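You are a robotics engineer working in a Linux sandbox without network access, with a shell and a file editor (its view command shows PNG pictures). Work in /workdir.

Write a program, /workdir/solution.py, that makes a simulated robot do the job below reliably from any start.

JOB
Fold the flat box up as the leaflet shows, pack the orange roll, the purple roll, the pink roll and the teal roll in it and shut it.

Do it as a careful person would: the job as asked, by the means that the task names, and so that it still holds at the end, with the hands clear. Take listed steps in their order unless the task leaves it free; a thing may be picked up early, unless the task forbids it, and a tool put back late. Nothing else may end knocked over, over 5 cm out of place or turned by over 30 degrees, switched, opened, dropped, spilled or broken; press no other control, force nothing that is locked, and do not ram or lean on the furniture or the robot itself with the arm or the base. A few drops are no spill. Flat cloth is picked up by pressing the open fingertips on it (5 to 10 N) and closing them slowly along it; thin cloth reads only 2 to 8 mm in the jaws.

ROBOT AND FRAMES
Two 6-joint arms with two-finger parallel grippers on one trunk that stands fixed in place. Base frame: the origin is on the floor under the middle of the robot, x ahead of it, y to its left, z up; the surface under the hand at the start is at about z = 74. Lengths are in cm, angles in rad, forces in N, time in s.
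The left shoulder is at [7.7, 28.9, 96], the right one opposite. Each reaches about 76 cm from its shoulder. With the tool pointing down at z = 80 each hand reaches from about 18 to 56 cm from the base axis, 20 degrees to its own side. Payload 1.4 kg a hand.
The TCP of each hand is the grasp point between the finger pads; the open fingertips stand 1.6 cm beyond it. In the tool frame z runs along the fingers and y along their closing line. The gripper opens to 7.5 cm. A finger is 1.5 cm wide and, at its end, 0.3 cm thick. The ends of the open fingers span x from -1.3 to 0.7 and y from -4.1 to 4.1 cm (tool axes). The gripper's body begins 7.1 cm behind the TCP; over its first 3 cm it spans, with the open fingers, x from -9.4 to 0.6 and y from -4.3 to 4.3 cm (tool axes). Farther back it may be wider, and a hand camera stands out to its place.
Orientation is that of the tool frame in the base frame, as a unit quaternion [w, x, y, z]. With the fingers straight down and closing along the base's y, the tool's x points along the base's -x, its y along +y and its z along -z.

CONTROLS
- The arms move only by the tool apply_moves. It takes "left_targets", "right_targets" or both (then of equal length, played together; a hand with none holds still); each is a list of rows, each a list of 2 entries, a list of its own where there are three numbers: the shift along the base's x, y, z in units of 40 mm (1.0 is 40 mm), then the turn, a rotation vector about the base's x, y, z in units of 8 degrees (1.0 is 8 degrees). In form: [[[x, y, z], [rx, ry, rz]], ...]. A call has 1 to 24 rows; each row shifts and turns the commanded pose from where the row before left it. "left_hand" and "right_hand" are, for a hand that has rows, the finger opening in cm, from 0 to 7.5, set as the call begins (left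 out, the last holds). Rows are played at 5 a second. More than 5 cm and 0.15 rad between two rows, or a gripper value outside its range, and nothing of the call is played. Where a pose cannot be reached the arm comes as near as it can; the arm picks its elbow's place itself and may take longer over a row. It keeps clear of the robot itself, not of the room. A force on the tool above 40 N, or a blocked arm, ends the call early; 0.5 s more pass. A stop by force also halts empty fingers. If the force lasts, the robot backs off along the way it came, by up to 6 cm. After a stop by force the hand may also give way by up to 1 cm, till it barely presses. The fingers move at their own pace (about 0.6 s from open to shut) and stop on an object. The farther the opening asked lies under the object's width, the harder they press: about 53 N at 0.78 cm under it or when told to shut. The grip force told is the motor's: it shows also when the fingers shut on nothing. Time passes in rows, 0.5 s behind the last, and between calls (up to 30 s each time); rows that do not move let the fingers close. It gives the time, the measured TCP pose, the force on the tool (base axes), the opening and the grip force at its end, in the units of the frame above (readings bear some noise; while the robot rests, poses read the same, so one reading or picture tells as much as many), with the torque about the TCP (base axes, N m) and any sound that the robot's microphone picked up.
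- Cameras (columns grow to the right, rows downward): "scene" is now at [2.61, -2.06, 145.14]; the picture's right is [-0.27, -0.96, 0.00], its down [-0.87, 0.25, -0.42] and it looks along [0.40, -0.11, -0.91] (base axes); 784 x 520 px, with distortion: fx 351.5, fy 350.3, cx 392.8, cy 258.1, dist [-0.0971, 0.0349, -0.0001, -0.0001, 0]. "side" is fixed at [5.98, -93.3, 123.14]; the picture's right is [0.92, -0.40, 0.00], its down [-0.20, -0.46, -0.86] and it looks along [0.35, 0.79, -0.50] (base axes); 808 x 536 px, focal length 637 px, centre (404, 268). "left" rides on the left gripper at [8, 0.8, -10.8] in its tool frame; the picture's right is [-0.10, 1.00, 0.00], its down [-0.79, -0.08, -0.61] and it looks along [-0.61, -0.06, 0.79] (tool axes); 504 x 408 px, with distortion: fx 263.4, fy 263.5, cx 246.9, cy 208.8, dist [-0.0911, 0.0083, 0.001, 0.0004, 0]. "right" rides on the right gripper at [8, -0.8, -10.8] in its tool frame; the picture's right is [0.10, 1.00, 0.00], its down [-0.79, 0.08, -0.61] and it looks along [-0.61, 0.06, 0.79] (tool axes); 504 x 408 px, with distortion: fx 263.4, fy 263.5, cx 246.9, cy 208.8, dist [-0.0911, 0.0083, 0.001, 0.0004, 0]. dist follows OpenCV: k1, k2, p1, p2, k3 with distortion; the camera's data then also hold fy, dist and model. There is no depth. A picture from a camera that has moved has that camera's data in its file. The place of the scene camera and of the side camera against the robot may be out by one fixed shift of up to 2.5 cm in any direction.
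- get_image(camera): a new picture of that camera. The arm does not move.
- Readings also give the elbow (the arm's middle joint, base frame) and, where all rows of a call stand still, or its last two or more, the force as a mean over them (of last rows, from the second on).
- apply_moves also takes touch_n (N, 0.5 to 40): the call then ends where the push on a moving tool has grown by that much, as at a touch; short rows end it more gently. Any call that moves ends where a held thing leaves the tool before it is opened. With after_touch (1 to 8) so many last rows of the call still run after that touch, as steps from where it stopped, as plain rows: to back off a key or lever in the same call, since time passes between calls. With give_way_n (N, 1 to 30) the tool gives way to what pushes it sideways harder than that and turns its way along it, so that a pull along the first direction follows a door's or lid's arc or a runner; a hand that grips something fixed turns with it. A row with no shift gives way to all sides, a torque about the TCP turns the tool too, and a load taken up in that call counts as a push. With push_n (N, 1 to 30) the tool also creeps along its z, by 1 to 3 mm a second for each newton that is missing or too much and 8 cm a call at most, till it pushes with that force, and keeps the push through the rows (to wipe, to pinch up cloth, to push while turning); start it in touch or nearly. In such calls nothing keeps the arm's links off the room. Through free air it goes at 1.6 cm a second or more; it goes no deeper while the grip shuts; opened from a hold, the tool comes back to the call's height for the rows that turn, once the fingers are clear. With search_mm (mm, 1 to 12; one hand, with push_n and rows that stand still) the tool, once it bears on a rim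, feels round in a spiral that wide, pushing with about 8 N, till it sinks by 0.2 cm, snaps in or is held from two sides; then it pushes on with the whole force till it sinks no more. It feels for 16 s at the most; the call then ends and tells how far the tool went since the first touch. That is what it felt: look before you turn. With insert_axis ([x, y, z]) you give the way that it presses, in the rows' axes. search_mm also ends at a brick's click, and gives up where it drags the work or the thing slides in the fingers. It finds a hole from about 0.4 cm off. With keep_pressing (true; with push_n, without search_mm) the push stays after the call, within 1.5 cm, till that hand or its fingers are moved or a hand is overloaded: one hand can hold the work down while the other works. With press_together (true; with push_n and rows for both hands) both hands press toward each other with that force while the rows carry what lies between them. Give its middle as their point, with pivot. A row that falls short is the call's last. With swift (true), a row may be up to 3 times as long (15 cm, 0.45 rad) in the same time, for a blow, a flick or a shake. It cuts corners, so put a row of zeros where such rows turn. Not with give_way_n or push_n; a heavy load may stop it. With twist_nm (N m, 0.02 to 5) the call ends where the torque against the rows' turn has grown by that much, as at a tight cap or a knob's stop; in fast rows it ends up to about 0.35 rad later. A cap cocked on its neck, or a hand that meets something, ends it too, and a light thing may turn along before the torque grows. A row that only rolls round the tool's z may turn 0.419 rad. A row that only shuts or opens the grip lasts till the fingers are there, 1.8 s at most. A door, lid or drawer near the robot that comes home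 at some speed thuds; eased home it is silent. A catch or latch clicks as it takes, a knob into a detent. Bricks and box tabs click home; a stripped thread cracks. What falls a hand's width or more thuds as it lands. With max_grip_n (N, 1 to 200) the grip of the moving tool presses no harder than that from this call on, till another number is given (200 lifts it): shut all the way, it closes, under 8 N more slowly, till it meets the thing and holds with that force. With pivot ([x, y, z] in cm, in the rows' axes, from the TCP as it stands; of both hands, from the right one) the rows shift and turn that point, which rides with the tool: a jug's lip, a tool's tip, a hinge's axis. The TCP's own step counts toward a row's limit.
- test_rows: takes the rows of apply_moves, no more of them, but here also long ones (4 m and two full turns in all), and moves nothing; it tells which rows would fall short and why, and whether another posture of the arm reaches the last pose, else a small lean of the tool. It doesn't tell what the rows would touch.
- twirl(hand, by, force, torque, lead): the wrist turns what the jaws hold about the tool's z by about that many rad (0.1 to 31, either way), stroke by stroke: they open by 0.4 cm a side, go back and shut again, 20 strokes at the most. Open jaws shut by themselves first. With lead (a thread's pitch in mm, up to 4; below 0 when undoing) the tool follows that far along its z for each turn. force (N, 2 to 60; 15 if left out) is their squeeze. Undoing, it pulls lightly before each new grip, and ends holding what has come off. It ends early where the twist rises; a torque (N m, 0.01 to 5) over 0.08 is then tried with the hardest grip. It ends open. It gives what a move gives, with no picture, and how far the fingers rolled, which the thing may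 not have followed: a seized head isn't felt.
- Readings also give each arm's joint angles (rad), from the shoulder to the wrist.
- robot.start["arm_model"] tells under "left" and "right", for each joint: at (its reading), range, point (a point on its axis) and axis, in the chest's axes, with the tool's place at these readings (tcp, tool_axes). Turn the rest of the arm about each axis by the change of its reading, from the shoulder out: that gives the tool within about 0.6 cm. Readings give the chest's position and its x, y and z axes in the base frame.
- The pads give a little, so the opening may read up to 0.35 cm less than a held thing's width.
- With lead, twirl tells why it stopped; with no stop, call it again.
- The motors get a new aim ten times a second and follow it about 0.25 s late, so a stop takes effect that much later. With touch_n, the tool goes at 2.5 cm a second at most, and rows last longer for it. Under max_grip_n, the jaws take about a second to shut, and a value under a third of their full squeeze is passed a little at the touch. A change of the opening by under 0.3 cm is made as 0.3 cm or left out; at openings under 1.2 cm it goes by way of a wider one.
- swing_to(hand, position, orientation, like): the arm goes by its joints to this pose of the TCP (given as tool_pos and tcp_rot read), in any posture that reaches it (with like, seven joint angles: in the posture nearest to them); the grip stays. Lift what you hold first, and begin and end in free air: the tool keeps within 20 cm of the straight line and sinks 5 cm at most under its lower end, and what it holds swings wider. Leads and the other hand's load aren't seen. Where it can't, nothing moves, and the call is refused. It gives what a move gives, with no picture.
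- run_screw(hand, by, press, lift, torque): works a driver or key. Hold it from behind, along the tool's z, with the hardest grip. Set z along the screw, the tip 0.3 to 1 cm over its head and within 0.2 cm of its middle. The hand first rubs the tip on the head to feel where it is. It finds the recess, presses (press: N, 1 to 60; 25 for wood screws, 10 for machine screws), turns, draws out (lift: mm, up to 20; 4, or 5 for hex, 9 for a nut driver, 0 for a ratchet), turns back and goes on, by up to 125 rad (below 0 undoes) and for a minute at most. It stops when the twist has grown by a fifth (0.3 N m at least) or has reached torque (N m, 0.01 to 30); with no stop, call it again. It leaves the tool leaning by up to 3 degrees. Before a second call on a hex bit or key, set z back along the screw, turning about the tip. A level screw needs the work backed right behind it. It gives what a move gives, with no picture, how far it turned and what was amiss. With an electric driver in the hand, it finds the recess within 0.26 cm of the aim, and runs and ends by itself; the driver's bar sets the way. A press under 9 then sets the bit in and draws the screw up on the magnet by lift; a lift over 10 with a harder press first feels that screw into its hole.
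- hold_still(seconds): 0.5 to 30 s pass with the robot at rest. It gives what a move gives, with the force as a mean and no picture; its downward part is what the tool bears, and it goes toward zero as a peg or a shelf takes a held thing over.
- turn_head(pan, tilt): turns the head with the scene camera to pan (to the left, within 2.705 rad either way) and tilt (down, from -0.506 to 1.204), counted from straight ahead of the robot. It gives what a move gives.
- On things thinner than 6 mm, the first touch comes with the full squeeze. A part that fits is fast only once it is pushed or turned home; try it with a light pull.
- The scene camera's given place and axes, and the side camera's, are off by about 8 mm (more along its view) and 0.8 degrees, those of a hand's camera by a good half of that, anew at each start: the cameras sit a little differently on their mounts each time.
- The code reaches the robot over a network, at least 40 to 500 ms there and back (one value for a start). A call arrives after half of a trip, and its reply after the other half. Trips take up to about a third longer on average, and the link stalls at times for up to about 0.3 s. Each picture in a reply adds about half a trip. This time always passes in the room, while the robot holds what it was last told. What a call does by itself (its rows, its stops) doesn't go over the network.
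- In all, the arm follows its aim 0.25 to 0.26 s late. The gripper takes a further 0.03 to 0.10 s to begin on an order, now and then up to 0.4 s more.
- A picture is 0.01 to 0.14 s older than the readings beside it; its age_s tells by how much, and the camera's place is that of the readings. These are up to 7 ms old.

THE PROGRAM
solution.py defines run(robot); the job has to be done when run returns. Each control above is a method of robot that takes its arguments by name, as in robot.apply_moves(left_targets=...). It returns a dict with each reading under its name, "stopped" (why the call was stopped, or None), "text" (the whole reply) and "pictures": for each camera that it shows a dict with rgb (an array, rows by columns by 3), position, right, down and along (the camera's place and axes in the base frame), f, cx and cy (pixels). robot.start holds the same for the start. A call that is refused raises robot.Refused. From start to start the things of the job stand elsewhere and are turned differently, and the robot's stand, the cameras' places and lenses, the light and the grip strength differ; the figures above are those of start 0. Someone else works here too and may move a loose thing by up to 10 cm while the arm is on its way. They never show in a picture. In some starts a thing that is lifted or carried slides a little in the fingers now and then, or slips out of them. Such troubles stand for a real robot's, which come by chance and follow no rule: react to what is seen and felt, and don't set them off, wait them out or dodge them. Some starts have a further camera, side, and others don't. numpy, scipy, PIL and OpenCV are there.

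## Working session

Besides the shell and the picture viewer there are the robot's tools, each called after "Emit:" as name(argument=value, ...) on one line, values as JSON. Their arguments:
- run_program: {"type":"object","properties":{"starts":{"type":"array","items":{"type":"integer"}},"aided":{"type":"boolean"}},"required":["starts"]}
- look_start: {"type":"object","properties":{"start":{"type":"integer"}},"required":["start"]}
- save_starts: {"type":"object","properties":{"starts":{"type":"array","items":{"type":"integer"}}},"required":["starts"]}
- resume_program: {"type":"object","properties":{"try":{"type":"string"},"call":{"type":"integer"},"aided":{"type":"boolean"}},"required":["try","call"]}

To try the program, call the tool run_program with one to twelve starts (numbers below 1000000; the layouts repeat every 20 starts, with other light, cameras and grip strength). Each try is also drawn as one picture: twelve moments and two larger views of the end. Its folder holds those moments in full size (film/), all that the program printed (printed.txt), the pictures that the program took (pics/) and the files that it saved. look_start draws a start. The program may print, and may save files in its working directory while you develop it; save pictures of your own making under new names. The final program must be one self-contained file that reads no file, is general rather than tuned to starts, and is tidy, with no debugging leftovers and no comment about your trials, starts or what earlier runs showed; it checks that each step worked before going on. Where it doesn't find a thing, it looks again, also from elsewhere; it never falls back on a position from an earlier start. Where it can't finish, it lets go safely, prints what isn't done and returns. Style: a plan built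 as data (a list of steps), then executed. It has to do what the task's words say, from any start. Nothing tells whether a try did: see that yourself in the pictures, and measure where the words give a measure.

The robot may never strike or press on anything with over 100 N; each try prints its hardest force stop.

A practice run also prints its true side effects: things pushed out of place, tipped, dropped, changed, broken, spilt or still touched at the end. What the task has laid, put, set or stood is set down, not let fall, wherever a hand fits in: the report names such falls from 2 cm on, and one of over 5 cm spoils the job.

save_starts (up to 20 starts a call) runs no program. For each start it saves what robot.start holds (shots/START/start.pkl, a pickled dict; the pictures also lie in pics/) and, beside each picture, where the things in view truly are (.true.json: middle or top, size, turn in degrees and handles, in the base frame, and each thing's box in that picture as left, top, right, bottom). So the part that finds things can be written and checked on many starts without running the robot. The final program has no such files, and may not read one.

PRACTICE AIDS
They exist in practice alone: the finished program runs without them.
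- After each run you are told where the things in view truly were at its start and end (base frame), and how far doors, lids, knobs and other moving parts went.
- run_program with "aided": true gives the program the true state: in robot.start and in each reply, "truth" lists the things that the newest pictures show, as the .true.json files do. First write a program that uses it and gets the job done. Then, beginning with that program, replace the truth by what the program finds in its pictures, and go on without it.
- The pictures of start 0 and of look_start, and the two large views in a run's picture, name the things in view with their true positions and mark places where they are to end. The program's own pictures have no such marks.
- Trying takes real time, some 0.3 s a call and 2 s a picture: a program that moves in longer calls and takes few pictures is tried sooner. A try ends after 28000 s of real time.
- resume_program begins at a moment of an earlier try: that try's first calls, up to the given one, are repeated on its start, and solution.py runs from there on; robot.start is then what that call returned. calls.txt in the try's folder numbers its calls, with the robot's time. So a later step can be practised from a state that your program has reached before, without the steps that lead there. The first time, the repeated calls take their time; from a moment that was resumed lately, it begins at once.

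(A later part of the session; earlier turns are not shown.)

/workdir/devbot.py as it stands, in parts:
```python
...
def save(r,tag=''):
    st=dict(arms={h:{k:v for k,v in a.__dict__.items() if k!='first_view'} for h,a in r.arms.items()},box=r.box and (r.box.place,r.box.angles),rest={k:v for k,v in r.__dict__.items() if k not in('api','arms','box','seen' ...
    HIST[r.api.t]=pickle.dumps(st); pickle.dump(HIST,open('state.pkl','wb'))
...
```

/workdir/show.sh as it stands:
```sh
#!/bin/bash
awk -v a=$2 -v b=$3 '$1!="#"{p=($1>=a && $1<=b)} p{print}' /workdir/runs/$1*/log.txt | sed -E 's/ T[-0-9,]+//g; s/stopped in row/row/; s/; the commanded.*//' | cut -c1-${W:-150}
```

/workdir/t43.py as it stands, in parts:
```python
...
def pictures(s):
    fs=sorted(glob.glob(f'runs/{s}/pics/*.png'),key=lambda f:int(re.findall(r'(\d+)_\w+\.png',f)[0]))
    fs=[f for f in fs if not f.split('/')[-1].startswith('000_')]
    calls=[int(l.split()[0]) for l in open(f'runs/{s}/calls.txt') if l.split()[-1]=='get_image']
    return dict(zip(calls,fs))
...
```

```bash
cd /workdir; cat src/g_pack.py; cat src/j_plan.py
```

```text
# ---------------------------------------------------------------- packing the rolls

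SPOTS = {"orange": (-3.3, -3.3), "purple": (3.3, -3.3), "teal": (3.3, 3.3), "pink": (-3.3, 3.3)}
ON_ROLL, OVER_WALLS = vec(-.35, 0, TIP - .8), 5.5

# Points on a finger's lower part: x, distance beyond the pad, z (tool axes).
FINGER_POINTS = np.array([(x, y, z) for z, edge, thick in ((1.7, -.7, .28), (1, -1.4, .38), (0, -2.1, .55), (-1, -2.8, .75),
                                                            (-2, -3.5, 1.15), (-3.5, -4.5, 1.75), (-5, -5.8, 2.35))
                          for x in np.linspace(edge, .55, 5) for y in (0, thick)])


def on_roll(middle, heading, lean):
    return placed(vec(*middle[:2], ROLL_FLOOR + 1.45), tool(turn(UP, heading) @ X, 0, lean), ON_ROLL)


def grasp_ratings(robot, arm, colour, middle, lean, opening):
    """For each heading of the jaws, how well the hand takes a roll at this place."""
    poses = [on_roll(middle, heading, lean) for heading in range(0, 360, 15)]
    q = np.array([joints_of(arm, [lifted(pose, by) for pose in poses]) for by in (0, OVER_WALLS)])
    finger = FINGER_POINTS + Y * opening / 2
    points = np.array([p + np.vstack([finger, finger * [1, -1, 1]]) @ R.T for p, R in poses])
    gaps = [robot.box.distances(points)[..., 1:].min(-1)]
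    gaps += [cylinder_distance(points, place, ROLL_RADIUS, ROLL_FLOOR + ROLL_HEIGHT) for name, place in robot.rolls.items() if name != colour]
    room = robot.clearance(arm, q, opening, touching=NAMES + ["rolls"], other=False).min(0)
    return np.min([arm.margin(q).min(0) * 10 - .5, room, 2 * np.min(gaps, (0, 2)) - .3, np.full(len(poses), 1.8)], 0)


def plan_carry(robot, colour):
    """The arm, the lean and the two headings that take a roll to its place in the box."""
    options = []
    for arm in robot.arms.values():
        for lean in range(-35, 36, 7):
            takes = grasp_ratings(robot, arm, colour, robot.rolls[colour], lean, WIDE)
            puts = grasp_ratings(robot, arm, colour, robot.box.at((*SPOTS[colour], 0)), lean, 6.4)
            room = min(takes.max(), puts.max())
            headings = [15 * ratings.argmax() for ratings in (takes, puts)]
            options.append((min(room * 2, room + 2 - abs(lean) / 35 + .3 * (arm.name == "left")), (arm, lean, *headings)))
    return max(options, key=lambda option: option[0])


def see_rolls(robot, view):
    """Note where the rolls are that show in a picture, and name them."""
    found = {colour: find_roll(view, colour) for colour in SPOTS}
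    found = {colour: place for colour, place in found.items() if place is not None}
    robot.rolls.update(found)
    return found


def see_packed(robot, view):
    """Note which of the rolls in a picture lie at their places, clear of where the lid's wings and flap come down."""
    for colour, place in see_rolls(robot, view).items():
        place, leeway = robot.box.local(place), .5 * (colour in robot.packed)
        robot.packed.discard(colour)
        if np.abs(place).max() < 4.3 + leeway and np.linalg.norm(place - SPOTS[colour]) < 1.8 + leeway:
            robot.packed.add(colour)


def holds_roll(arm):
    return abs(arm.opening + .2 - 2 * ROLL_RADIUS) < .7


def set_down(robot, arm, pose):
    robot.lower(arm, lifted(pose, -.4), OVER_WALLS + .9, 4.7)
    robot.move(arm, wait=1)
    robot.move(arm, grip=6.4, wait=4)
    robot.carrying = None
    robot.rise(arm, OVER_WALLS)


def carry(robot, colour):
    """Take a roll across its rim and set it down at its place in the box; it is left alone if the rolls have been moved."""
    def room():
        return grasp_ratings(robot, arm, colour, robot.rolls[colour], lean, WIDE)[taking // 15]

    arm, lean, taking, putting = planned(robot, plan_carry, colour)
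    note("pack", colour, arm.name, lean, taking, putting)
    expected, spot = robot.rolls[colour], vec(*SPOTS[colour], 0)
    robot.make_way(arm, [lifted(on_roll(*where, lean), 3) for where in ((expected, taking), (robot.box.at(spot), putting))])
    robot.travel(arm, lifted(on_roll(expected, taking, lean), OVER_WALLS), WIDE)
    hoped = room()
    if colour not in see_rolls(robot, robot.view(arm.name)):
        raise Failed(f"the {colour} roll is not where it was")
    trace("room", hoped, room(), robot.rolls[colour] - expected)
    if np.linalg.norm(robot.rolls[colour] - expected) > 2 or room() < min(1.2, hoped - .4):
        return
    grasp = on_roll(robot.rolls[colour], taking, lean)
    robot.lower(arm, grasp, 4.6, 2.7)
    robot.move(arm, grip=0, squeeze=20, wait=6)
    if not holds_roll(arm):
        raise Failed(f"the fingers missed the {colour} roll")
    robot.carrying = arm, grasp
    del robot.rolls[colour]
    robot.rise(arm, OVER_WALLS)
    robot.travel(arm, lifted(on_roll(robot.box.at(spot), putting, lean), OVER_WALLS))
    if not holds_roll(arm):
        raise Failed(f"the {colour} roll slipped")
    view = robot.view(arm.name)
    p, R = arm.now
    held = p + R @ ON_ROLL
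    seen = find_roll(view, colour, held[2] - 1.45)
    askew = np.zeros(2) if seen is None else R[:2, 0] * np.clip((seen - held[:2]) @ R[:2, 0], -1.2, 1.2)
    trace("askew", askew, seen is None)
    robot.look(arm.name, view=view)
    set_down(robot, arm, on_roll(robot.box.at(spot)[:2] - askew, putting, lean))
    robot.move(arm, wait=1)
    see_packed(robot, robot.look(arm.name))


# ---------------------------------------------------------------- the steps

HEAD_POSES = (-.15, 1.08), (-.45, 1.0), (.15, 1.0), (-.15, .85)
# Views of the blank for each hand: a place in box axes, and the hand's heading, roll and lean.
VIEWS = {"right": (((2, 0, 16), 0, 0, 0), ((0, -4, 8), 90, 15, 0), ((-2, -8, 8), -60, -20, 0), ((0, -18, 9), 0, 15, -20)),
         "left": (((0, 6, 14), -50, 0, -15), ((0, 8, 9), 0, -20, 0), ((0, 8, 9), -110, 15, -20))}
EARS = "far front ear", "near front ear", "far back ear", "near back ear"
FRONT_SHAPES = LOCKED, *(front_shape(*angles) for angles in ((52, 57, 40), (52, 35, 4), (28, 40, 5), (3, 25, 8)))
LID_SHAPES = RAISED, SHUT, *({**RAISED, "back wall": wall, "lid": lid} for wall, lid in ((50, 28), (54, 58), (85, 82)))
# Grips that lift an edge: the squeeze, and how far behind the crease the thumb stands at most. A flat edge meets only
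# the fingertip's rim and needs a hard squeeze, under which the thumb soon slips; a raised one sticks to the pad.
FLAT_GRIPS = (25, 4), (25, 2.4), (20, .9), (20, 4), (25, .9), (13, 2.4)
CHAIN_GRIPS = (13, 4), (18, 4), (25, 4)         # the thumb must not get onto the narrow wall top
RAISED_GRIPS = (8, 4), (10, 4), (6, 4), (18, 4)
UNTOUCHED = (38.5, -17, -7)     # where the search for a good place begins


def clear_hands(robot):
    """Put back a roll that is held, let go of the box and park both hands."""
    arm, grasp = robot.carrying or (None, None)
    if arm and holds_roll(arm):
        robot.travel(arm, lifted(grasp, OVER_WALLS))
        set_down(robot, arm, grasp)
    robot.carrying = None
    for arm in sorted(robot.arms.values(), key=lambda arm: arm is robot.bracing):
        if arm is robot.bracing:
            let_go(robot)
        elif robot.box and robot.clearance(arm, arm.goal, arm.opening, other=False) < 1.5:
            robot.move(arm, grip=WIDE if arm.opening > 4 else 3.5, squeeze=200, wait=4)
            p, R = arm.pose(arm.goal)
            if arm.margin(arm.joints(p - 4 * R[:, 2], R), 0) > 0:
                robot.move(arm, (p - 4 * R[:, 2], R), step=1)
            robot.rise(arm)
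    for name in ("right", "left"):
        robot.park(robot.arms[name])


def see_box(robot, view):
    """Find the box in a scene picture, wherever it has got to and whatever has sprung back; the view, placed against it."""
    known = robot.box
    changes = known and (LID_SHAPES if known.angles["back wall"] > 10 else FRONT_SHAPES if front_bend(known) > 30 else None)
    shapes = [known.folded(change) for change in changes] if changes else [known]
    guesses = [box for box in [find_box(view, shape) for shape in shapes] + shapes if box]
    if not guesses:
        raise Failed("the box cannot be seen")
    return robot.look("scene", slid=1.5, guesses=guesses, view=view)


def find_things(robot):
    """With the hands clear, find the box, the leaflet and the rolls; the head turns further if one is not seen."""
    clear_hands(robot)
    robot.rolls = {colour: place for colour, place in robot.rolls.items() if colour in robot.packed}
    for pan, tilt in HEAD_POSES:
        robot.take(robot.api.turn_head(pan=pan, tilt=tilt))
        try:
            view = see_box(robot, robot.view("scene"))
        except Failed as trouble:
            missing = str(trouble)
            continue
        see_packed(robot, view)
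        robot.leaflet = robot.leaflet or find_leaflet(view)
        missing = [f"the {colour} roll" for colour in SPOTS if colour not in robot.rolls] + ["the leaflet"] * (not robot.leaflet)
        if not missing:
            return
        missing = " and ".join(missing) + " cannot be seen"
    raise Failed(missing)


def survey(robot):
    robot.leaflet = None
    find_things(robot)
    robot.tray, robot.brink = list(robot.rolls.values()), min(SURE_TABLE, robot.box.place[0] - 7)


def calibrate(robot, name):
    """Look at the blank in several postures, which tells how far the arm's readings are off."""
    arm = robot.arms[name]

    def serves(pose):
        return merit(robot, arm, [pose]) > 1 and len(card_edges(arm.lens(pose), robot.box)[0]) > 110

    robot.park(robot.other(arm))
    for spot, angle, roll, lean in VIEWS[name]:
        poses = (placed(robot.box.at(spot + vec(x, y, 0)), tool(turn(UP, angle + swung) @ Y, roll, lean + more))
                 for x in (0, -4, 4) for y in (0, 5, 10) for swung in (0, -25, 25) for more in (0, -15, -30, -45, 15))
        for pose in itertools.islice(filter(serves, poses), 1):
            robot.travel(arm, pose, WIDE)
            robot.look(name, slid=0)
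    robot.park(arm)
    robot.look("scene", slid=0)
    note("cal", name, np.degrees(arm.offset).round(1))


def panel_needs(robot, name):
    stages = (0, plan_thumb), (18, plan_curl), (75, plan_thumb)
    return [({name: angle}, planner, [name]) for angle, planner in stages if angle > robot.box.angles[name] - 30]


def lift_off(robot, chain):
    """Fold a chain of panels until its edge stays high enough to be pinched; where one grip slips, the next is tried."""
    flat, raised = itertools.cycle(CHAIN_GRIPS if len(chain) > 1 else FLAT_GRIPS), itertools.cycle(RAISED_GRIPS)
    for _ in range(12):
        rest = sum(robot.box.angles[name] for name in chain)
        if rest >= PINCHED:
            return
        fold(robot, chain, *next(flat if rest < 2 else raised))
    raise Failed(f"the {chain[-1]} does not come off the table")


def vantage(robot, arm, name, shapes):
    """How sharply, and from which pose, a hand camera tells a crease's angle best, by edges that stand against the table."""
    box, parent = robot.box, PANELS[name][0]
    creases = [name] + [other for other in NAMES[1:] if other != name and box.angles[other]]
    known = np.diag(np.r_[1, 1, 1, .05, .05, .05, 20, np.full(len(creases) - 1, 4)] ** -2)
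    middle = (2 * box.on(parent, OUTLINES[parent].mean(0)) + box.crease(name)[0]) / 3

    def sharpness(pose, shape):
        lens = arm.lens(pose)
        points, normals, owners = card_edges(lens, shape)
        if len(points) < 40:
            return 0
        bare = shape.cast(lens.eye, lens.rays(lens.project(points) + 7 * normals))[0] == 0
        J = edge_rates(lens, shape, points[bare], normals[bare], owners[bare], creases)
        return np.linalg.inv(J.T @ J / 9 + known)[6, 6] ** -.5

    def rate(pose):
        return merit(robot, arm, [pose], touching=()) > 1.5 and min(sharpness(pose, shape) for shape in shapes)

    axes = [tool(turn(UP, angle) @ X, 0, lean) for angle in range(0, 360, 30) for lean in (-20, 0, 20, 40)]
    return best_of([placed(middle - far * R @ arm.camera[1][:, 2], R, arm.camera[0]) for R in axes for far in (23, 29)], rate)


def face(robot, arm, name, shapes):
    """Take a hand camera to where it tells these shapes of the box apart."""
    rating, pose = vantage(robot, arm, name, shapes)
    note(f"vantage {rating:.1f}")
    if not rating:
        raise Failed(f"no view of the {name}")
    robot.travel(arm, pose, WIDE)


def measure(robot, arm, name):
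    """Look from close by how far a panel stands up."""
    face(robot, arm, name, [robot.box.folded({name: robot.box.angles[name] + off}) for off in (-10, 8)])
    robot.look(arm.name, {name: (0, 88), **{ear: (-10, 0) for ear in family(name)[1:]}}, 1.5)
    check(robot, "measured")


def stand_up(robot, name, wished):
    """Fold a panel until it stays upright by itself; with each push a little less will do."""
    if robot.box.angles[name] >= PINCHED:       # a try that broke off may have left it anywhere
        with contextlib.suppress(Failed):
            measure(robot, robot.arms["right"], name)
    make_room(robot, panel_needs(robot, name), wished)
    for enough in (84, 83, 80, 78, 77, 76):
        lift_off(robot, [name])
        measure(robot, curl(robot, [name]) if robot.box.angles[name] < 48 else flatten(robot, [name], 160), name)
        if robot.box.angles[name] >= enough:
            return
    raise Failed(f"the {name} does not stay up")


def turn_ear(robot, name, least):
    """Fold an ear in; it is folded again where the hand was held up well short of its plan."""
    make_room(robot, [({}, plan_ear, ear) for ear in EARS if robot.box.angles[ear] < 40], UNTOUCHED, .7)
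    for enough in (77, 74, least):
        hoped = fold_ear(robot, name)
        if robot.box.angles[name] >= max(least, min(enough, hoped - 5)):
            return
    raise Failed(f"the {name} does not stay in")


def ready_to_roll(box):
    return box.angles["front wall"] > 13 and front_bend(box) > 38


def lift_front(robot):
    """Crease the front wall and the wall top so far that the inner wall can be rolled in. Returns the hand's place for that."""
    for _ in range(4):
        if front_bend(robot.box) > 30:
            make_room(robot, [({}, plan_roll)], (37, -14, -15), .5)
            cut = face_front(robot)
            if ready_to_roll(robot.box):
                return cut
        let_go(robot)
        if front_bend(robot.box) < PINCHED and robot.box.angles["front wall"] < 12:
            make_room(robot, [({}, plan_thumb, FRONT[1:])], (38.5, -15, -10))
            lift_off(robot, FRONT[1:])
        make_room(robot, [({}, plan_raise), (front_shape(25, 45, 0), plan_roll)], (37, -14, -15), .7)
        raise_front(robot)
    raise Failed("the front wall does not stay up")


def lock_front(robot):
    """Roll the inner wall in and press it home. Its tabs click as they go in, and without them the front wall springs back."""
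    if robot.box.angles["front wall"] < 80:
        cut = lift_front(robot)
        robot.clicks = 0
        roll_front(robot, cut)
        find_things(robot)
        check(robot, "rolled")
    for _ in range(3):
        if robot.box.angles["front wall"] > 80:
            press_home(robot)
            find_things(robot)
            check(robot, "pressed")
        if robot.clicks >= 2:
            break
    if robot.box.angles["front wall"] < 80:
        raise Failed("the tabs do not go into their slots")


def last_needs(robot, angles):
    return [(angles, plan_lid)] + [(angles, plan_carry, colour) for colour in SPOTS if colour not in robot.packed]


def lift_back(robot):
    if robot.box.angles["back wall"] < 10:
        flap = [({}, plan_thumb, ["flap"])] if robot.box.angles["flap"] < PINCHED else []
        make_room(robot, flap + [({"flap": max(17, robot.box.angles["flap"])}, plan_back)] + last_needs(robot, RAISED), (37, -12, 0))
        lift_off(robot, ["flap"])
        arm = raise_back(robot)
        check(robot, "back")
        robot.look(arm.name, {"back wall": (0, 45), "flap": (20, 80)})
    if robot.box.angles["back wall"] < 10:
        raise Failed("the back wall does not stay up")


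def pack(robot, *colours):
    for colour in colours:
        for _ in range(4):
            if colour not in robot.packed and colour in robot.rolls:
                carry(robot, colour)
        if np.abs(robot.box.local(robot.rolls.get(colour, (0, 99)))).max() > 5.6:
            raise Failed(f"the {colour} roll is not seen in the box")
        robot.packed.add(colour)


def is_shut(box):
    return box.angles["back wall"] + box.angles["lid"] > 176


def close(robot):
    """Shut the lid, and see with the hands clear that it stays shut."""
    if not is_shut(robot.box):
        make_room(robot, [({}, plan_lid)], (35, -12, 0), .6)
        shut_lid(robot)
        find_things(robot)
        check(robot, "shut")
    if not is_shut(robot.box):
        raise Failed("the lid springs open")


PLAN = [
    ("find the blank, the rolls and the leaflet", survey),
    ("measure the right arm", calibrate, "right"),
    ("measure the left arm", calibrate, "left"),
    ("measure again where the things are", survey),
    ("fold the far side up", stand_up, "far side", UNTOUCHED),
    ("fold the near side up", stand_up, "near side", UNTOUCHED),
    ("fold the far back ear in", turn_ear, "far back ear", 78),
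    ("fold the far front ear in", turn_ear, "far front ear", 68),
    ("fold the near front ear in", turn_ear, "near front ear", 68),
    ("fold the near back ear in", turn_ear, "near back ear", 78),
    ("fold the front wall up", lift_front),
    ("roll the inner wall in and lock its tabs", lock_front),
    ("fold the far wing in", stand_up, "far wing", (39, -12, 0)),
    ("fold the near wing in", stand_up, "near wing", (39, -12, 0)),
    ("fold the flap in and the back wall up", lift_back),
    *((f"pack the {colour} roll", pack, colour) for colour in ("orange", "purple", "pink", "teal")),
    ("see that all rolls lie at their places", pack, *SPOTS),
    ("shut the lid", close),
]


def attempt(robot, text, action, *arguments):
    """Do a step; after a mishap, clear the hands, look round and try again. Tells whether it worked."""
    robot.wary = 0
    for again in range(7):
        try:
            if again and action is not survey:
                find_things(robot)
            action(robot, *arguments)
            return True
        except (Failed, robot.api.Refused) as trouble:
            print(f"Trying to {text}: {trouble}")
            note("FAILED", trouble)
            check(robot, "failed")
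    return False
```

```bash
cd /workdir; W=190 ./show.sh 116_start86 1223 1256; ls runs/116_start86 | head -30; sed -n '/^== 18 /,/^== 19 /p' runs/116_start86/notes.txt | head -40 | cut -c1-250
```

```text
1224 travel:939 R19 e0.1,-0.2,-0.6 r-1,0,1 F0,0,1 o7.4g0 | 
# room 1.8 1.8 [ 0.05 -0.31]
1226 lower:864 R7 e0.2,-0.1,-0.2 r-1,0,0 F-1,0,2 o7.4g0 | 
1227 lower:869 R7 e0.2,0.0,-0.1 r-1,0,0 F-1,0,2 o7.4g0 | 
1228 carry:1874 R7 e0.6,0.3,-0.2 r0,0,0 F0,1,5 o5.3g16 | 
1229 rise:874 R6 e0.3,-0.1,-0.6 r-1,0,0 F0,0,-1 o5.3g17 | 
1230 travel:939 R12 e0.2,-0.1,-0.3 r-1,0,0 F2,1,1 o5.3g17 | 
# askew [ 0.22 -0.22] False
# look right 82/143 -0.4,0.0,0.0 -0.1,0.1,-0.1 [515, 508]
1232 lower:864 R5 e0.2,-0.1,-0.2 r-1,0,0 F1,0,2 o5.3g17 | 
1233 lower:869 R11 e0.1,-0.2,-0.1 r-1,0,0 F0,-1,5 o5.3g17 | 
1234 set_down:1850 R2 e0.1,-0.2,-0.1 r-1,0,0 F0,0,5 o5.3g17 | 
1235 set_down:1851 R5 e-0.1,-0.3,0.0 r-1,1,0 F0,0,1 o6.4g0 | 
1236 rise:874 R5 e0.6,0.0,-0.3 r-1,0,0 F0,0,-2 o6.4g0 | fbe79 B40.4,-11.7,-5.0
1237 carry:1891 R2 e0.4,-0.2,-0.3 r-1,1,0 F0,0,-2 o6.4g0 | 
# look right 111/143 -1.4,-0.1,-0.1 0.0,0.2,3.5 [496, 503]
# room ['plan_carry'] -0.39 1 [ 42.   -12.    -5.86]
# slide [ 40.1 -11.4  -5.9] [ 42.   -12.    -5.86] {'right': array([-0.,  8.,  4.])}
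1239 travel:939 R10 e0.2,0.0,0.1 r-1,0,0 F-3,-4,0 o2.8g0 | 
# look right 80/107 0.2,0.1,0.0 0.0,0.0,0.0 [505, 496]
1241 land:851 R10 e0.2,0.1,-0.1 r0,0,0 F0,1,1 o0.0g26 | 
1242 land:856 R2 e0.1,0.1,-0.1 r0,0,0 F0,0,1 o0.0g26 | 
1243 land:856 R2 e0.1,0.0,0.0 r0,0,0 F0,0,2 o0.0g25 | 
1244 land:856 R2 e0.0,0.0,-0.1 r0,0,0 F1,1,4 o0.0g26 | 
1245 land:856 R2 e0.0,0.0,0.2 r0,0,0 F0,-1,6 o0.0g26 | 
1246 land:856 R2 e0.1,0.0,0.6 r0,0,0 F1,0,7 o0.0g26 | 
1247 slide:2193 R3 e0.1,0.0,0.0 r0,0,0 F0,0,4 o0.0g26 | 
1248 slide:2194 R9 e-0.4,-0.1,-0.1 r-1,1,0 F-8,-3,8 o0.0g26 |  B42.0,-11.8,-7.0
1249 slide:2196 R4 e0.1,0.2,0.0 r0,0,0 F0,0,4 o0.0g26 | 
1250 rise:874 R8 e0.3,0.2,-0.3 r0,0,0 F-1,0,-1 o1.3g0 | 
# look right 89/118 -0.4,-0.7,0.0 0.0,0.0,2.6 [615, 608]
# pack teal right -28 75 135
1252 travel:939 R19 e0.2,0.0,-0.5 r-1,0,0 F3,3,-2 o7.4g0 | 
# room 1.8 -0.3 [1.69 0.32]
# pack teal right -28 150 120
1254 travel:939 R19 e0.0,0.1,-0.4 r0,0,0 F0,0,1 o7.4g0 | 
# FAILED the teal roll is not where it was
# 1255 failed fbe79/89 B42,-12,-7 d-0.1,-0.2,1.4
1256 travel:939 R24 e7.9,2.8,-2.1 r-1,2,21 F2,-1,1 o7.4g0 d9/0.38/0.24 | 
calls.txt
film
film.png
fit_0005.jpg
fit_0009.jpg
fit_0011.jpg
fit_0013.jpg
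fit_0015.jpg
fit_0017.jpg
fit_0021.jpg
fit_0023.jpg
fit_0025.jpg
fit_0028.jpg
fit_0032.jpg
fit_0035.jpg
fit_0054.jpg
fit_0076.jpg
fit_0097.jpg
fit_0113.jpg
fit_0133.jpg
fit_0157.jpg
fit_0159.jpg
fit_0186.jpg
fit_0188.jpg
fit_0198.jpg
fit_0200.jpg
fit_0226.jpg
fit_0230.jpg
fit_0249.jpg
fit_0252.jpg
== 18 pack the teal roll call 1223
pack teal right -7 30 45
room ['plan_carry'] -0.39 1 [ 42.   -12.    -5.86]
slide [ 40.1 -11.4  -5.9] [ 42.   -12.    -5.86] {'right': array([-0.,  8.,  4.])}
pack teal right -28 75 135
pack teal right -28 150 120
FAILED the teal roll is not where it was
1255 failed fbe79/89 B42,-12,-7 d-0.1,-0.2,1.4
pack teal right -28 165 120
FAILED the teal roll is not where it was
1263 failed flap57/57 B42,-12,-7 d0.8,0.0,0.8
pack teal right -28 165 120
FAILED the teal roll is not where it was
1271 failed B42,-12,-7 d0.9,0.0,0.8
pack teal right -28 165 120
FAILED the teal roll is not where it was
1279 failed B42,-12,-7 d0.8,0.0,0.8
pack teal right -28 165 120
FAILED the teal roll is not where it was
1287 failed B42,-12,-7 d0.8,0.0,0.8
pack teal right -28 165 120
FAILED the teal roll is not where it was
1295 failed B42,-12,-7 d0.8,0.1,0.8
pack teal right -28 165 120
FAILED the teal roll is not where it was
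1303 failed B42,-12,-7 d0.8,0.1,0.8
1303 done 604s cpu 378 B42,-12,-7 d0.8,0.1,0.8
```

```bash
cd /workdir; cat t43.py | head -50; ls runs/116_start86/pics | tail -30; ls runs/116_start86/fit_12*
```

```text
from t42 import *
def pictures(s):
    fs=sorted(glob.glob(f'runs/{s}/pics/*.png'),key=lambda f:int(re.findall(r'(\d+)_\w+\.png',f)[0]))
    fs=[f for f in fs if not f.split('/')[-1].startswith('000_')]
    calls=[int(l.split()[0]) for l in open(f'runs/{s}/calls.txt') if l.split()[-1]=='get_image']
    return dict(zip(calls,fs))
def states(s): return [pickle.loads(v) for k,v in sorted(pickle.load(open(f'runs/{s}/state.pkl','rb')).items())]
def handview(f,st):
    h=re.findall(r'_(\w+)\.png',f.split('/')[-1])[0]; arm=Arm.__new__(Arm); arm.__dict__.update(st['arms'][h]); view=View(pic(f))
    place,axes=arm.camera; arm.reading=placed(view.eye,view.R@axes.T,place); arm.felt=np.zeros(6); p,R=arm.now
    view.eye,view.R=p+R@(place+np.median(arm.mounts,0)),R@axes
    return view,arm
if __name__=='__main__':
  for s in sys.argv[1:]:
    P,S=pictures(s),states(s); log=open(f'runs/{s}/log.txt').read().split('\n')
    for i,l in enumerate(log):
        if l.startswith('# pack'):
            colour=l.split()[2]; n=next(int(x.split()[0]) for x in log[i:] if x[0]!='#'); n=min(k for k in P if k>n); st=[x for x in S if x['n']<n][-1]
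            view,arm=handview(P[n],st); floors=ROLL_FLOOR+np.arange(-2,2.1,.25); r=[score_at(view,colour,f) for f in floors]; k=int(np.argmax([x[0] for x in r]))
            m0=find_roll(view,colour)
            if m0 is None: print(s,l,'none'); continue
            R=arm.now[1]; d=np.r_[r[k][1]-m0,0]
            print(s[-2:],l[7:],P[n].split('/')[-1],f'floor {floors[k]-ROLL_FLOOR:+.2f} score {r[k][0]:.2f}/{r[8][0]:.2f} shift x {d@unit(R[:,0]*[1,1,0]):.2f} y {d@R[:,1]:.2f} moved',m0-st['rest']['rolls'][colour])
745_left.json
745_left.png
748_left.json
748_left.png
804_scene.json
804_scene.png
808_scene.json
808_scene.png
820_left.json
820_left.png
862_scene.json
862_scene.png
865_right.json
865_right.png
885_scene.json
885_scene.png
889_right.json
889_right.png
909_right.json
909_right.png
913_right.json
913_right.png
938_right.json
938_right.png
967_right.json
967_right.png
991_right.json
991_right.png
994_right.json
994_right.png
runs/116_start86/fit_1202.jpg
runs/116_start86/fit_1216.jpg
runs/116_start86/fit_1223.jpg
runs/116_start86/fit_1231.jpg
runs/116_start86/fit_1238.jpg
runs/116_start86/fit_1240.jpg
runs/116_start86/fit_1251.jpg
runs/116_start86/fit_1260.jpg
runs/116_start86/fit_1268.jpg
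runs/116_start86/fit_1276.jpg
runs/116_start86/fit_1284.jpg
runs/116_start86/fit_1292.jpg
```

```bash
cd /workdir; export OMP_NUM_THREADS=1 OPENBLAS_NUM_THREADS=1; python3 -c "
from t43 import *
P=pictures('116_start86')
ks=[k for k in P if 1215<=k<=1264]
for k in ks: print(k,P[k])
from PIL import Image
ims=[Image.open(P[k]).convert('RGB').resize((504,408)) for k in ks]
W=Image.new('RGB',(504*4,408*((len(ims)+3)//4)))
for i,m in enumerate(ims): W.paste(m,(504*(i%4),408*(i//4)))
W.save('v/m.png')
"
```

```text
1216 runs/116_start86/pics/1285_right.png
1223 runs/116_start86/pics/1292_right.png
1225 runs/116_start86/pics/1294_right.png
1231 runs/116_start86/pics/1300_right.png
1238 runs/116_start86/pics/1307_right.png
1240 runs/116_start86/pics/1309_right.png
1251 runs/116_start86/pics/1320_right.png
1253 runs/116_start86/pics/1322_right.png
1255 runs/116_start86/pics/1324_right.png
1260 runs/116_start86/pics/1330_scene.png
1263 runs/116_start86/pics/1333_right.png
```

View /workdir/v/m.png

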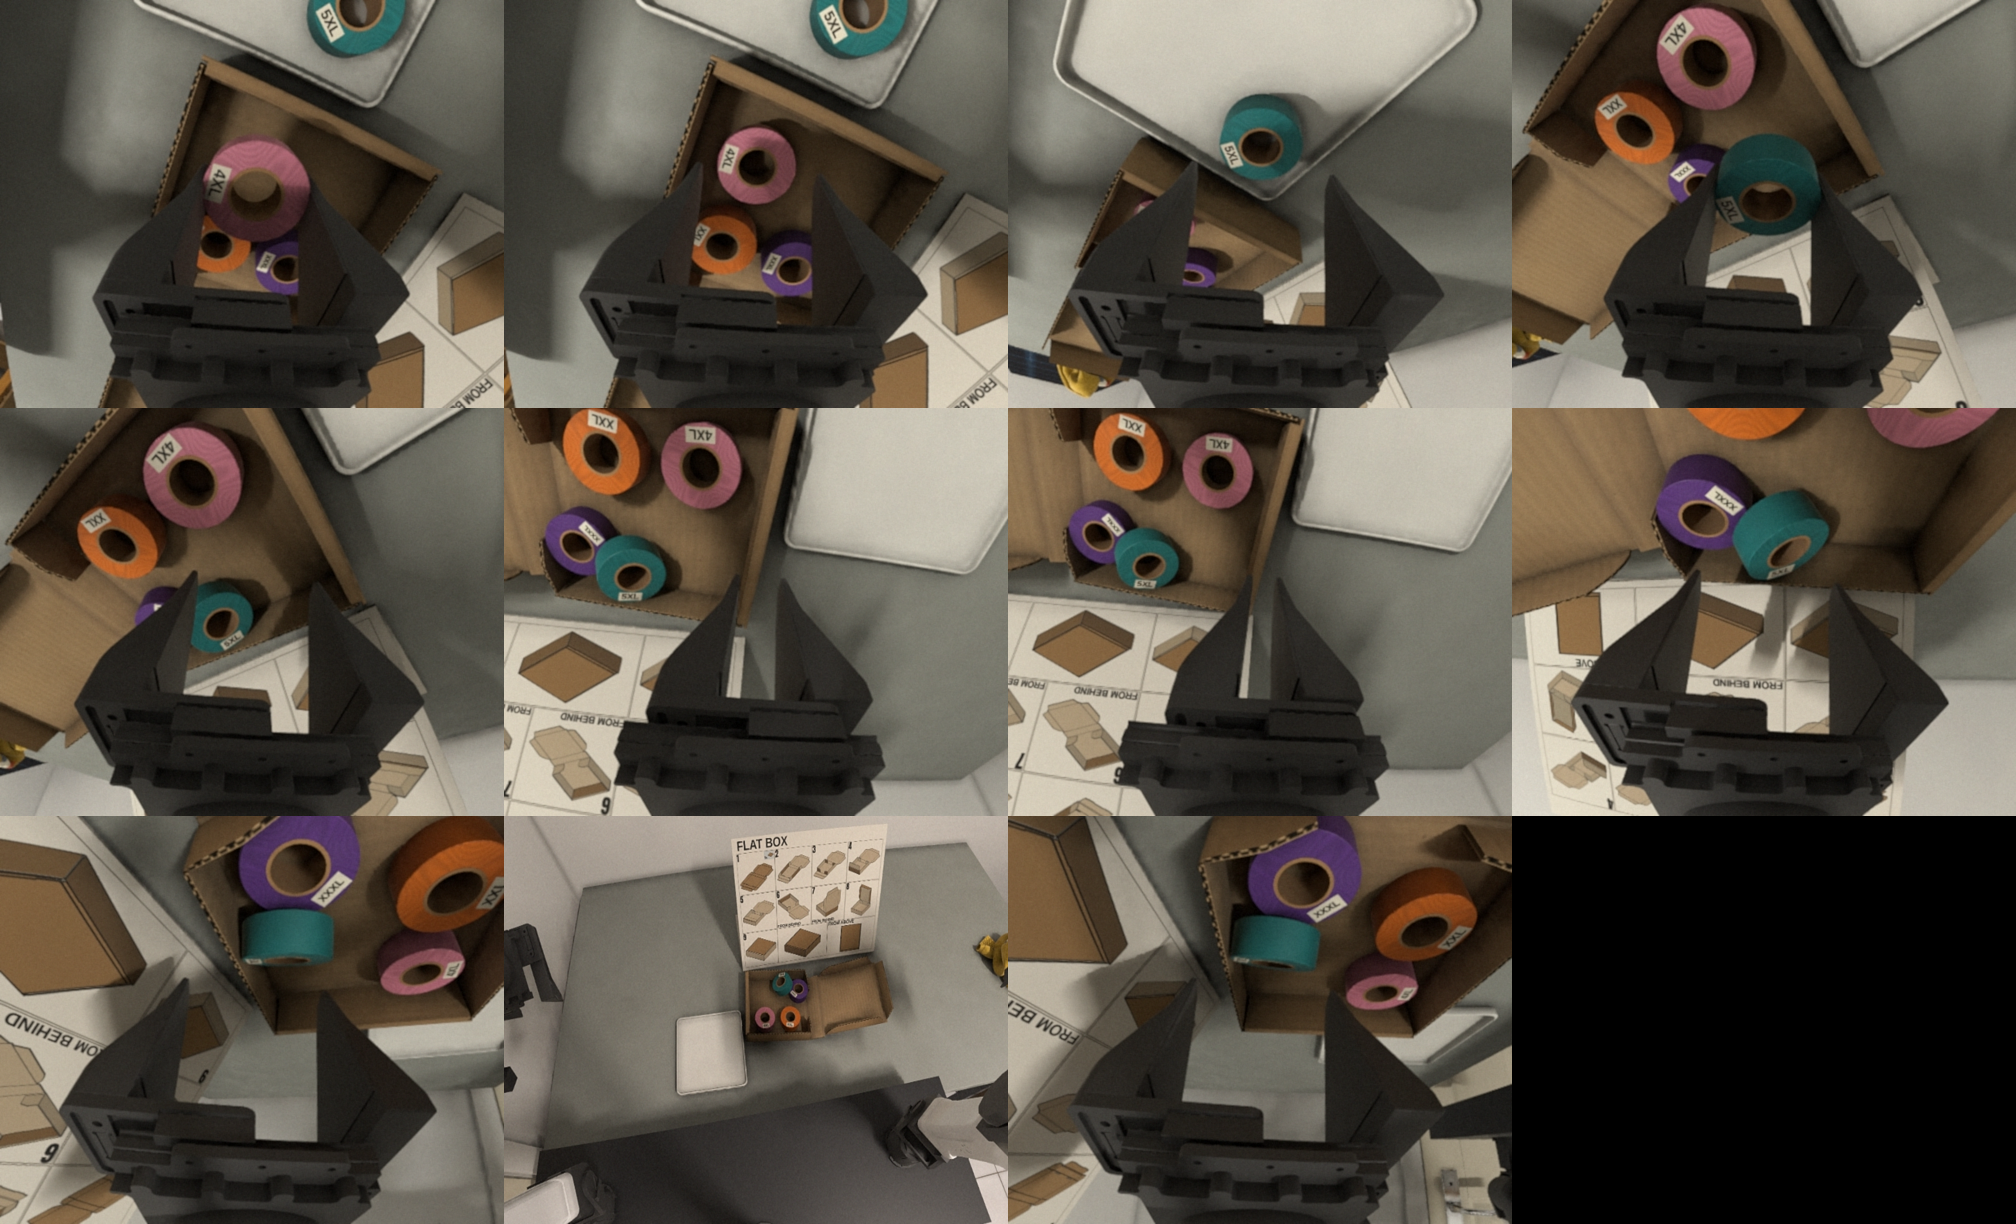

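```bash
cd /workdir; grep -E "^(123[0-9]) " runs/116_start86/log.txt | cut -c1-400; grep -E "^ *123[0-9] " runs/116_start86/calls.txt | cut -c1-300; cat devbot.py | head -120; ls runs/116_start86/film
```

```text
1230 travel:939 R12 e0.2,-0.1,-0.3 r-1,0,0 F2,1,1 T0,3,-4 o5.3g17 | 
1232 lower:864 R5 e0.2,-0.1,-0.2 r-1,0,0 F1,0,2 T1,5,-3 o5.3g17 | 
1233 lower:869 R11 e0.1,-0.2,-0.1 r-1,0,0 F0,-1,5 T2,-8,-4 o5.3g17 | 
1234 set_down:1850 R2 e0.1,-0.2,-0.1 r-1,0,0 F0,0,5 T0,-13,-4 o5.3g17 | 
1235 set_down:1851 R5 e-0.1,-0.3,0.0 r-1,1,0 F0,0,1 T1,-1,-1 o6.4g0 | 
1236 rise:874 R5 e0.6,0.0,-0.3 r-1,0,0 F0,0,-2 T3,-3,-3 o6.4g0 | fbe79 B40.4,-11.7,-5.0
1237 carry:1891 R2 e0.4,-0.2,-0.3 r-1,1,0 F0,0,-2 T1,-3,-2 o6.4g0 | 
1239 travel:939 R10 e0.2,0.0,0.1 r-1,0,0 F-3,-4,0 T-2,-2,-7 o2.8g0 | 
1230 2829.2 s apply_moves
1231 2829.5 s get_image
1232 2834.3 s apply_moves
1233 2837.4 s apply_moves
1234 2838.8 s apply_moves
1235 2841.7 s apply_moves
1236 2843.6 s apply_moves
1237 2844.9 s apply_moves
1238 2845.3 s get_image
1239 2853.7 s apply_moves

# ======== dev harness
import pickle,glob,sys,traceback
np.set_printoptions(precision=2,suppress=True,linewidth=200)
TRUE={'left side':'far side','right side':'near side','left front ear':'far front ear','right front ear':'near front ear','left back ear':'far back ear','right back ear':'near back ear','left lid wing':'far wing','right lid wing':'near wing','lid flap':'flap'}
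class Api:
    def __init__(s,r): s.r=r; s.start=r.start; s.T={}; s.n=0; s.t=r.start['time_s']; s.see(r.start); s.ex=None; s.keys=set()
    def see(s,o):
        s.fresh=set()
        for t in o.get('truth') or []:
            n=t['name'].replace('flat box ',''); n=TRUE.get(n,n); s.T[n]=t; s.fresh.add(n)
    def __getattr__(s,name):
        if name=='Refused': return s.r.Refused
        def f(**k):
            s.k=k; o=getattr(s.r,name)(**k); s.n+=1; s.see(o); s.t=o.get('time_s',s.t); s.o=o
            if o.get('stopped'): note('STOP',s.n,o['stopped'][:110])
            ex=[l for l in o['text'].split('\n') if l.split(':')[0] not in o and l.strip()] if name=='apply_moves' else s.ex
            if ex and ex!=s.ex: note('TEXT',s.n,[l[:200] for l in ex[:3]])
            s.ex=ex
            for key in o:
                if key not in s.start and key not in('stopped','text','truth','heard','taken') and 'stop' not in key and 'mean' not in key and 'allow' not in key and (key not in s.keys or 'reach' in key): s.keys.add(key); note('KEY',s.n,key,str(o[key])[:200])
            if o.get('heard'): note('HEARD',s.n,o['heard'])
            return o
        return f
HIST={}
def save(r,tag=''):
    st=dict(arms={h:{k:v for k,v in a.__dict__.items() if k!='first_view'} for h,a in r.arms.items()},box=r.box and (r.box.place,r.box.angles),rest={k:v for k,v in r.__dict__.items() if k not in('api','arms','box','seen','bracing','carrying')},bracing=r.bracing and r.bracing.name,n=r.api.n,T=r.api.T)
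    HIST[r.api.t]=pickle.dumps(st); pickle.dump(HIST,open('state.pkl','wb'))
def boot(robot):
    if robot.start['time_s']==0: r=Robot(Api(robot))
    else:
        r=Robot.__new__(Robot); r.api=Api(robot); r.arms={h:Arm.__new__(Arm) for h in HANDS}
        H=min((pickle.load(open(f,'rb')) for f in glob.glob(f'/workdir/runs/{RESUME}*/state.pkl')),key=lambda H:min(abs(t-robot.start['time_s']) for t in H)); HIST.update({t:v for t,v in H.items() if t<=robot.start['time_s']+.7})
        st=pickle.loads(HIST[max(HIST)]); assert abs(max(HIST)-robot.start['time_s'])<1.5,(max(HIST),robot.start['time_s'])
        for h,a in st['arms'].items(): r.arms[h].__dict__.update({'unsure':False,'first_view':View(pickle.load(open('/workdir/shots/0/start.pkl','rb'))['pictures'][h]),**a})
        r.clicks=0; r.carrying=None; r.brink=25; r.wary=0; r.box=st['box'] and Box(*st['box']); r.__dict__.update(st['rest']); r.bracing=r.arms.get(st.get('bracing')); r.api.n=st['n']; r.api.T={**st['T'],**r.api.T}
    globals()["CUR"]=r; return r
def truebox(r):
    T=r.api.T; b=T['flat box']
    return Box([*b['centre'][:2],(b['yaw']+360)%360-180],{n:T[n]['now'] if n in T else 0. for n in NAMES[1:]})
def say(r,tag,arm=None,parts=(),extra=''):
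    T=r.api.T; out=f'{r.api.n} {tag}:'
    if arm:
        p,R=arm.now; g=arm.pose(arm.goal)
        out+=f' dp{((p-g[0])@r.box.R).round(1)} dr{(np.degrees(rotation_vector(R@g[1].T))@r.box.R).round(0)} F{(arm.felt[:3]@r.box.R).round(0)} o{arm.opening:.2f} g{arm.squeeze:.0f}'
    out+=' | '+' '.join(f"{n}={T[n]['now']:.0f}{'' if n in r.api.fresh else '*'}/{r.box.angles[n]:.0f}" for n in parts if n in T)
    if 'flat box' in T: b=truebox(r); out+=f" B{b.place[:2]}{b.place[2]:.0f}/{r.box.place.round(1)}"
    print(out,extra)
def looked(r,camera,fit,tries):
    if globals().get('MOCK'): return
    trace('look',camera,f'{fit.agree}/{fit.count}',V(fit.change[:3]),V(np.degrees(fit.change[3:])),[round(t[0]) for t in tries]); snap(r,fit)
    if 'flat box' in r.api.T:
        d={k:v for k,v in fit.view.__dict__.items() if k not in('brown','light','rgb')}
        pickle.dump((d,fit.box.place,fit.box.angles,truebox(r).angles,r.api.fresh),open(f'look_{r.api.n:04d}.pkl','wb'))
SAID={}
def check(r,tag):
    if 'flat box' in r.api.T and r.box and not globals().get('MOCK'):
        t=truebox(r); now={n:f'{t.angles[n]:.0f}/{r.box.angles[n]:.0f}' for n in SHORT}
        ch=[n for n in SHORT if np.abs(np.array([t.angles[n],r.box.angles[n]])-SAID.get(n,0)).max()>2.5]; SAID.update({n:np.array([t.angles[n],r.box.angles[n]]) for n in ch})
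        note(r.api.n,tag,*(SHORT[n]+now[n] for n in ch),'B'+V(t.place,0),'d'+V(t.place-r.box.place))
    else: note(r.api.n,tag,r.box and V(r.box.place,0))
SHORT={'far side':'fs','near side':'ns','far front ear':'ffe','near front ear':'nfe','far back ear':'fbe','near back ear':'nbe','front wall':'fw','wall top':'wt','inner wall':'iw','back wall':'bw','lid':'lid','far wing':'fwg','near wing':'nwg','flap':'flap'}
_take=Robot.take; LAST={}
def V(v,d=1): return ','.join(f'{x:.{d}f}'.replace('-0.0','0.0') if d else str(int(round(x))) for x in v)
def take(r,reply):
    _take(r,reply); api=r.api; fr=[f for f in traceback.extract_stack()[:-1] if f.name not in('play','move','<module>')][-1]
    out=f'{api.n} {fr.name}:{fr.lineno}'; B=r.box.R if r.box else np.eye(3)
    for h,a in r.arms.items():
        if h+'_targets' in api.k or api.k.get('hand')==h:
            p,R=a.now; g=a.pose(a.goal)
            out+=f' {h[0].upper()}{len(api.k.get(h+"_targets",[]))} e{V((p+TIP*R[:,2]-g[0]-TIP*g[1][:,2])@B)} r{V(np.degrees(rotation_vector(R@g[1].T))@B,0)} F{V(a.felt[:3]@B,0)} T{V(a.felt[3:]@B,0)} o{a.opening:.1f}g{a.squeeze:.0f}'
            d=np.linalg.norm(a.told[0]-a.reading[0])
            if d>6: out+=f' d{d:.0f}/{np.linalg.norm(rotation_vector(a.told[1]@a.reading[1].T)):.2f}/{np.abs(a.joints(*a.told)-a.joints(*a.reading)).max():.2f}'
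    ch=[n for n in SHORT if n in api.T and abs(api.T[n]['now']-LAST.get(n,0))>.9]; LAST.update({n:api.T[n]['now'] for n in ch})
    out+=' | '+' '.join(f'{SHORT[n]}{LAST[n]:.0f}' for n in ch)
    if 'flat box' in api.T:
        b=np.r_[truebox(r).place,api.T['flat box']['centre'][2]-74.1]
        if np.abs((b-LAST.get('b',0))*[1,1,.3,1.5]).max()>.25: out+=' B'+V(b[:3+(b[3]>.15)]); LAST['b']=b
    open('log.txt','a').write(out+'\n'); return reply
Robot.take=take
def note(*a): print(*a,file=open('notes.txt','a')); print('#',*a,file=open('log.txt','a'))
def snap(r,fit,name=None):
    view,box=fit.view,fit.box
    s=1.3; im=cv2.resize(view.rgb[:,:,::-1],None,fx=s,fy=s); P,N,O=card_edges(view,box)
    if len(P):
        off,ok=edge_offsets(view,P,N,3)
        for u,o,k in zip(view.project(P),off,ok): cv2.circle(im,tuple(int(v) for v in (u+.5)*s),1,(0,255,0) if k and abs(o)<1.5 else (0,0,255),-1)
    cv2.imwrite(f'fit_{r.api.n:04d}{name or ""}.jpg',im)
def trace(*a): print('#',*a,file=open('log.txt','a'))
TT={}
def T1(cut,roll,total=None,slipped=0):
    r,arm=cut.robot,cut.arm
    if 'flat box' not in r.api.T: TT['o'].append(f'| {roll:.0f}:{total} o{arm.opening:.2f} g{arm.squeeze:.0f} F{arm.felt[2]:.0f}'); return
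    t=truebox(r); d=(t.place-TT.setdefault('b',t.place))[:2]
    TT['o'].append(f'| {roll:.0f}:{"+".join("%.0f"%t.angles[n] for n in cut.chain)} o{arm.opening:.1f} g{arm.squeeze:.0f} F{arm.felt[:3]@cut.out:.0f},{arm.felt[2]:.0f}'+(f' c{arm.felt[3:]@cut.axis/max(arm.felt[2],5):.0f}' if total is None else '')+(f' b{d@cut.out[:2]:.1f}' if np.abs(d).max()>.15 else ''))
def T0(cut,roll,S): TT.clear(); TT['o']=[f'S{S}']; T1(cut,roll)
def T2(cut,reached): note('FOLD',SHORT[cut.chain[-1]],f'{cut.rests.sum():.0f}>{reached:.0f}','est %.0f'%sum(cut.robot.box.angles[n] for n in cut.chain),'rest',*("%.0f"%truebox(cut.robot).angles[n] for n in cut.chain if 'flat box' in cut.robot.api.T),*TT['o'])
00_0s.png
01_75s.png
02_211s.png
03_418s.png
04_719s.png
05_1113s.png
06_1526s.png
07_2129s.png
08_2487s.png
09_2902s.png
10_3054s.png
11_3204s.png
```

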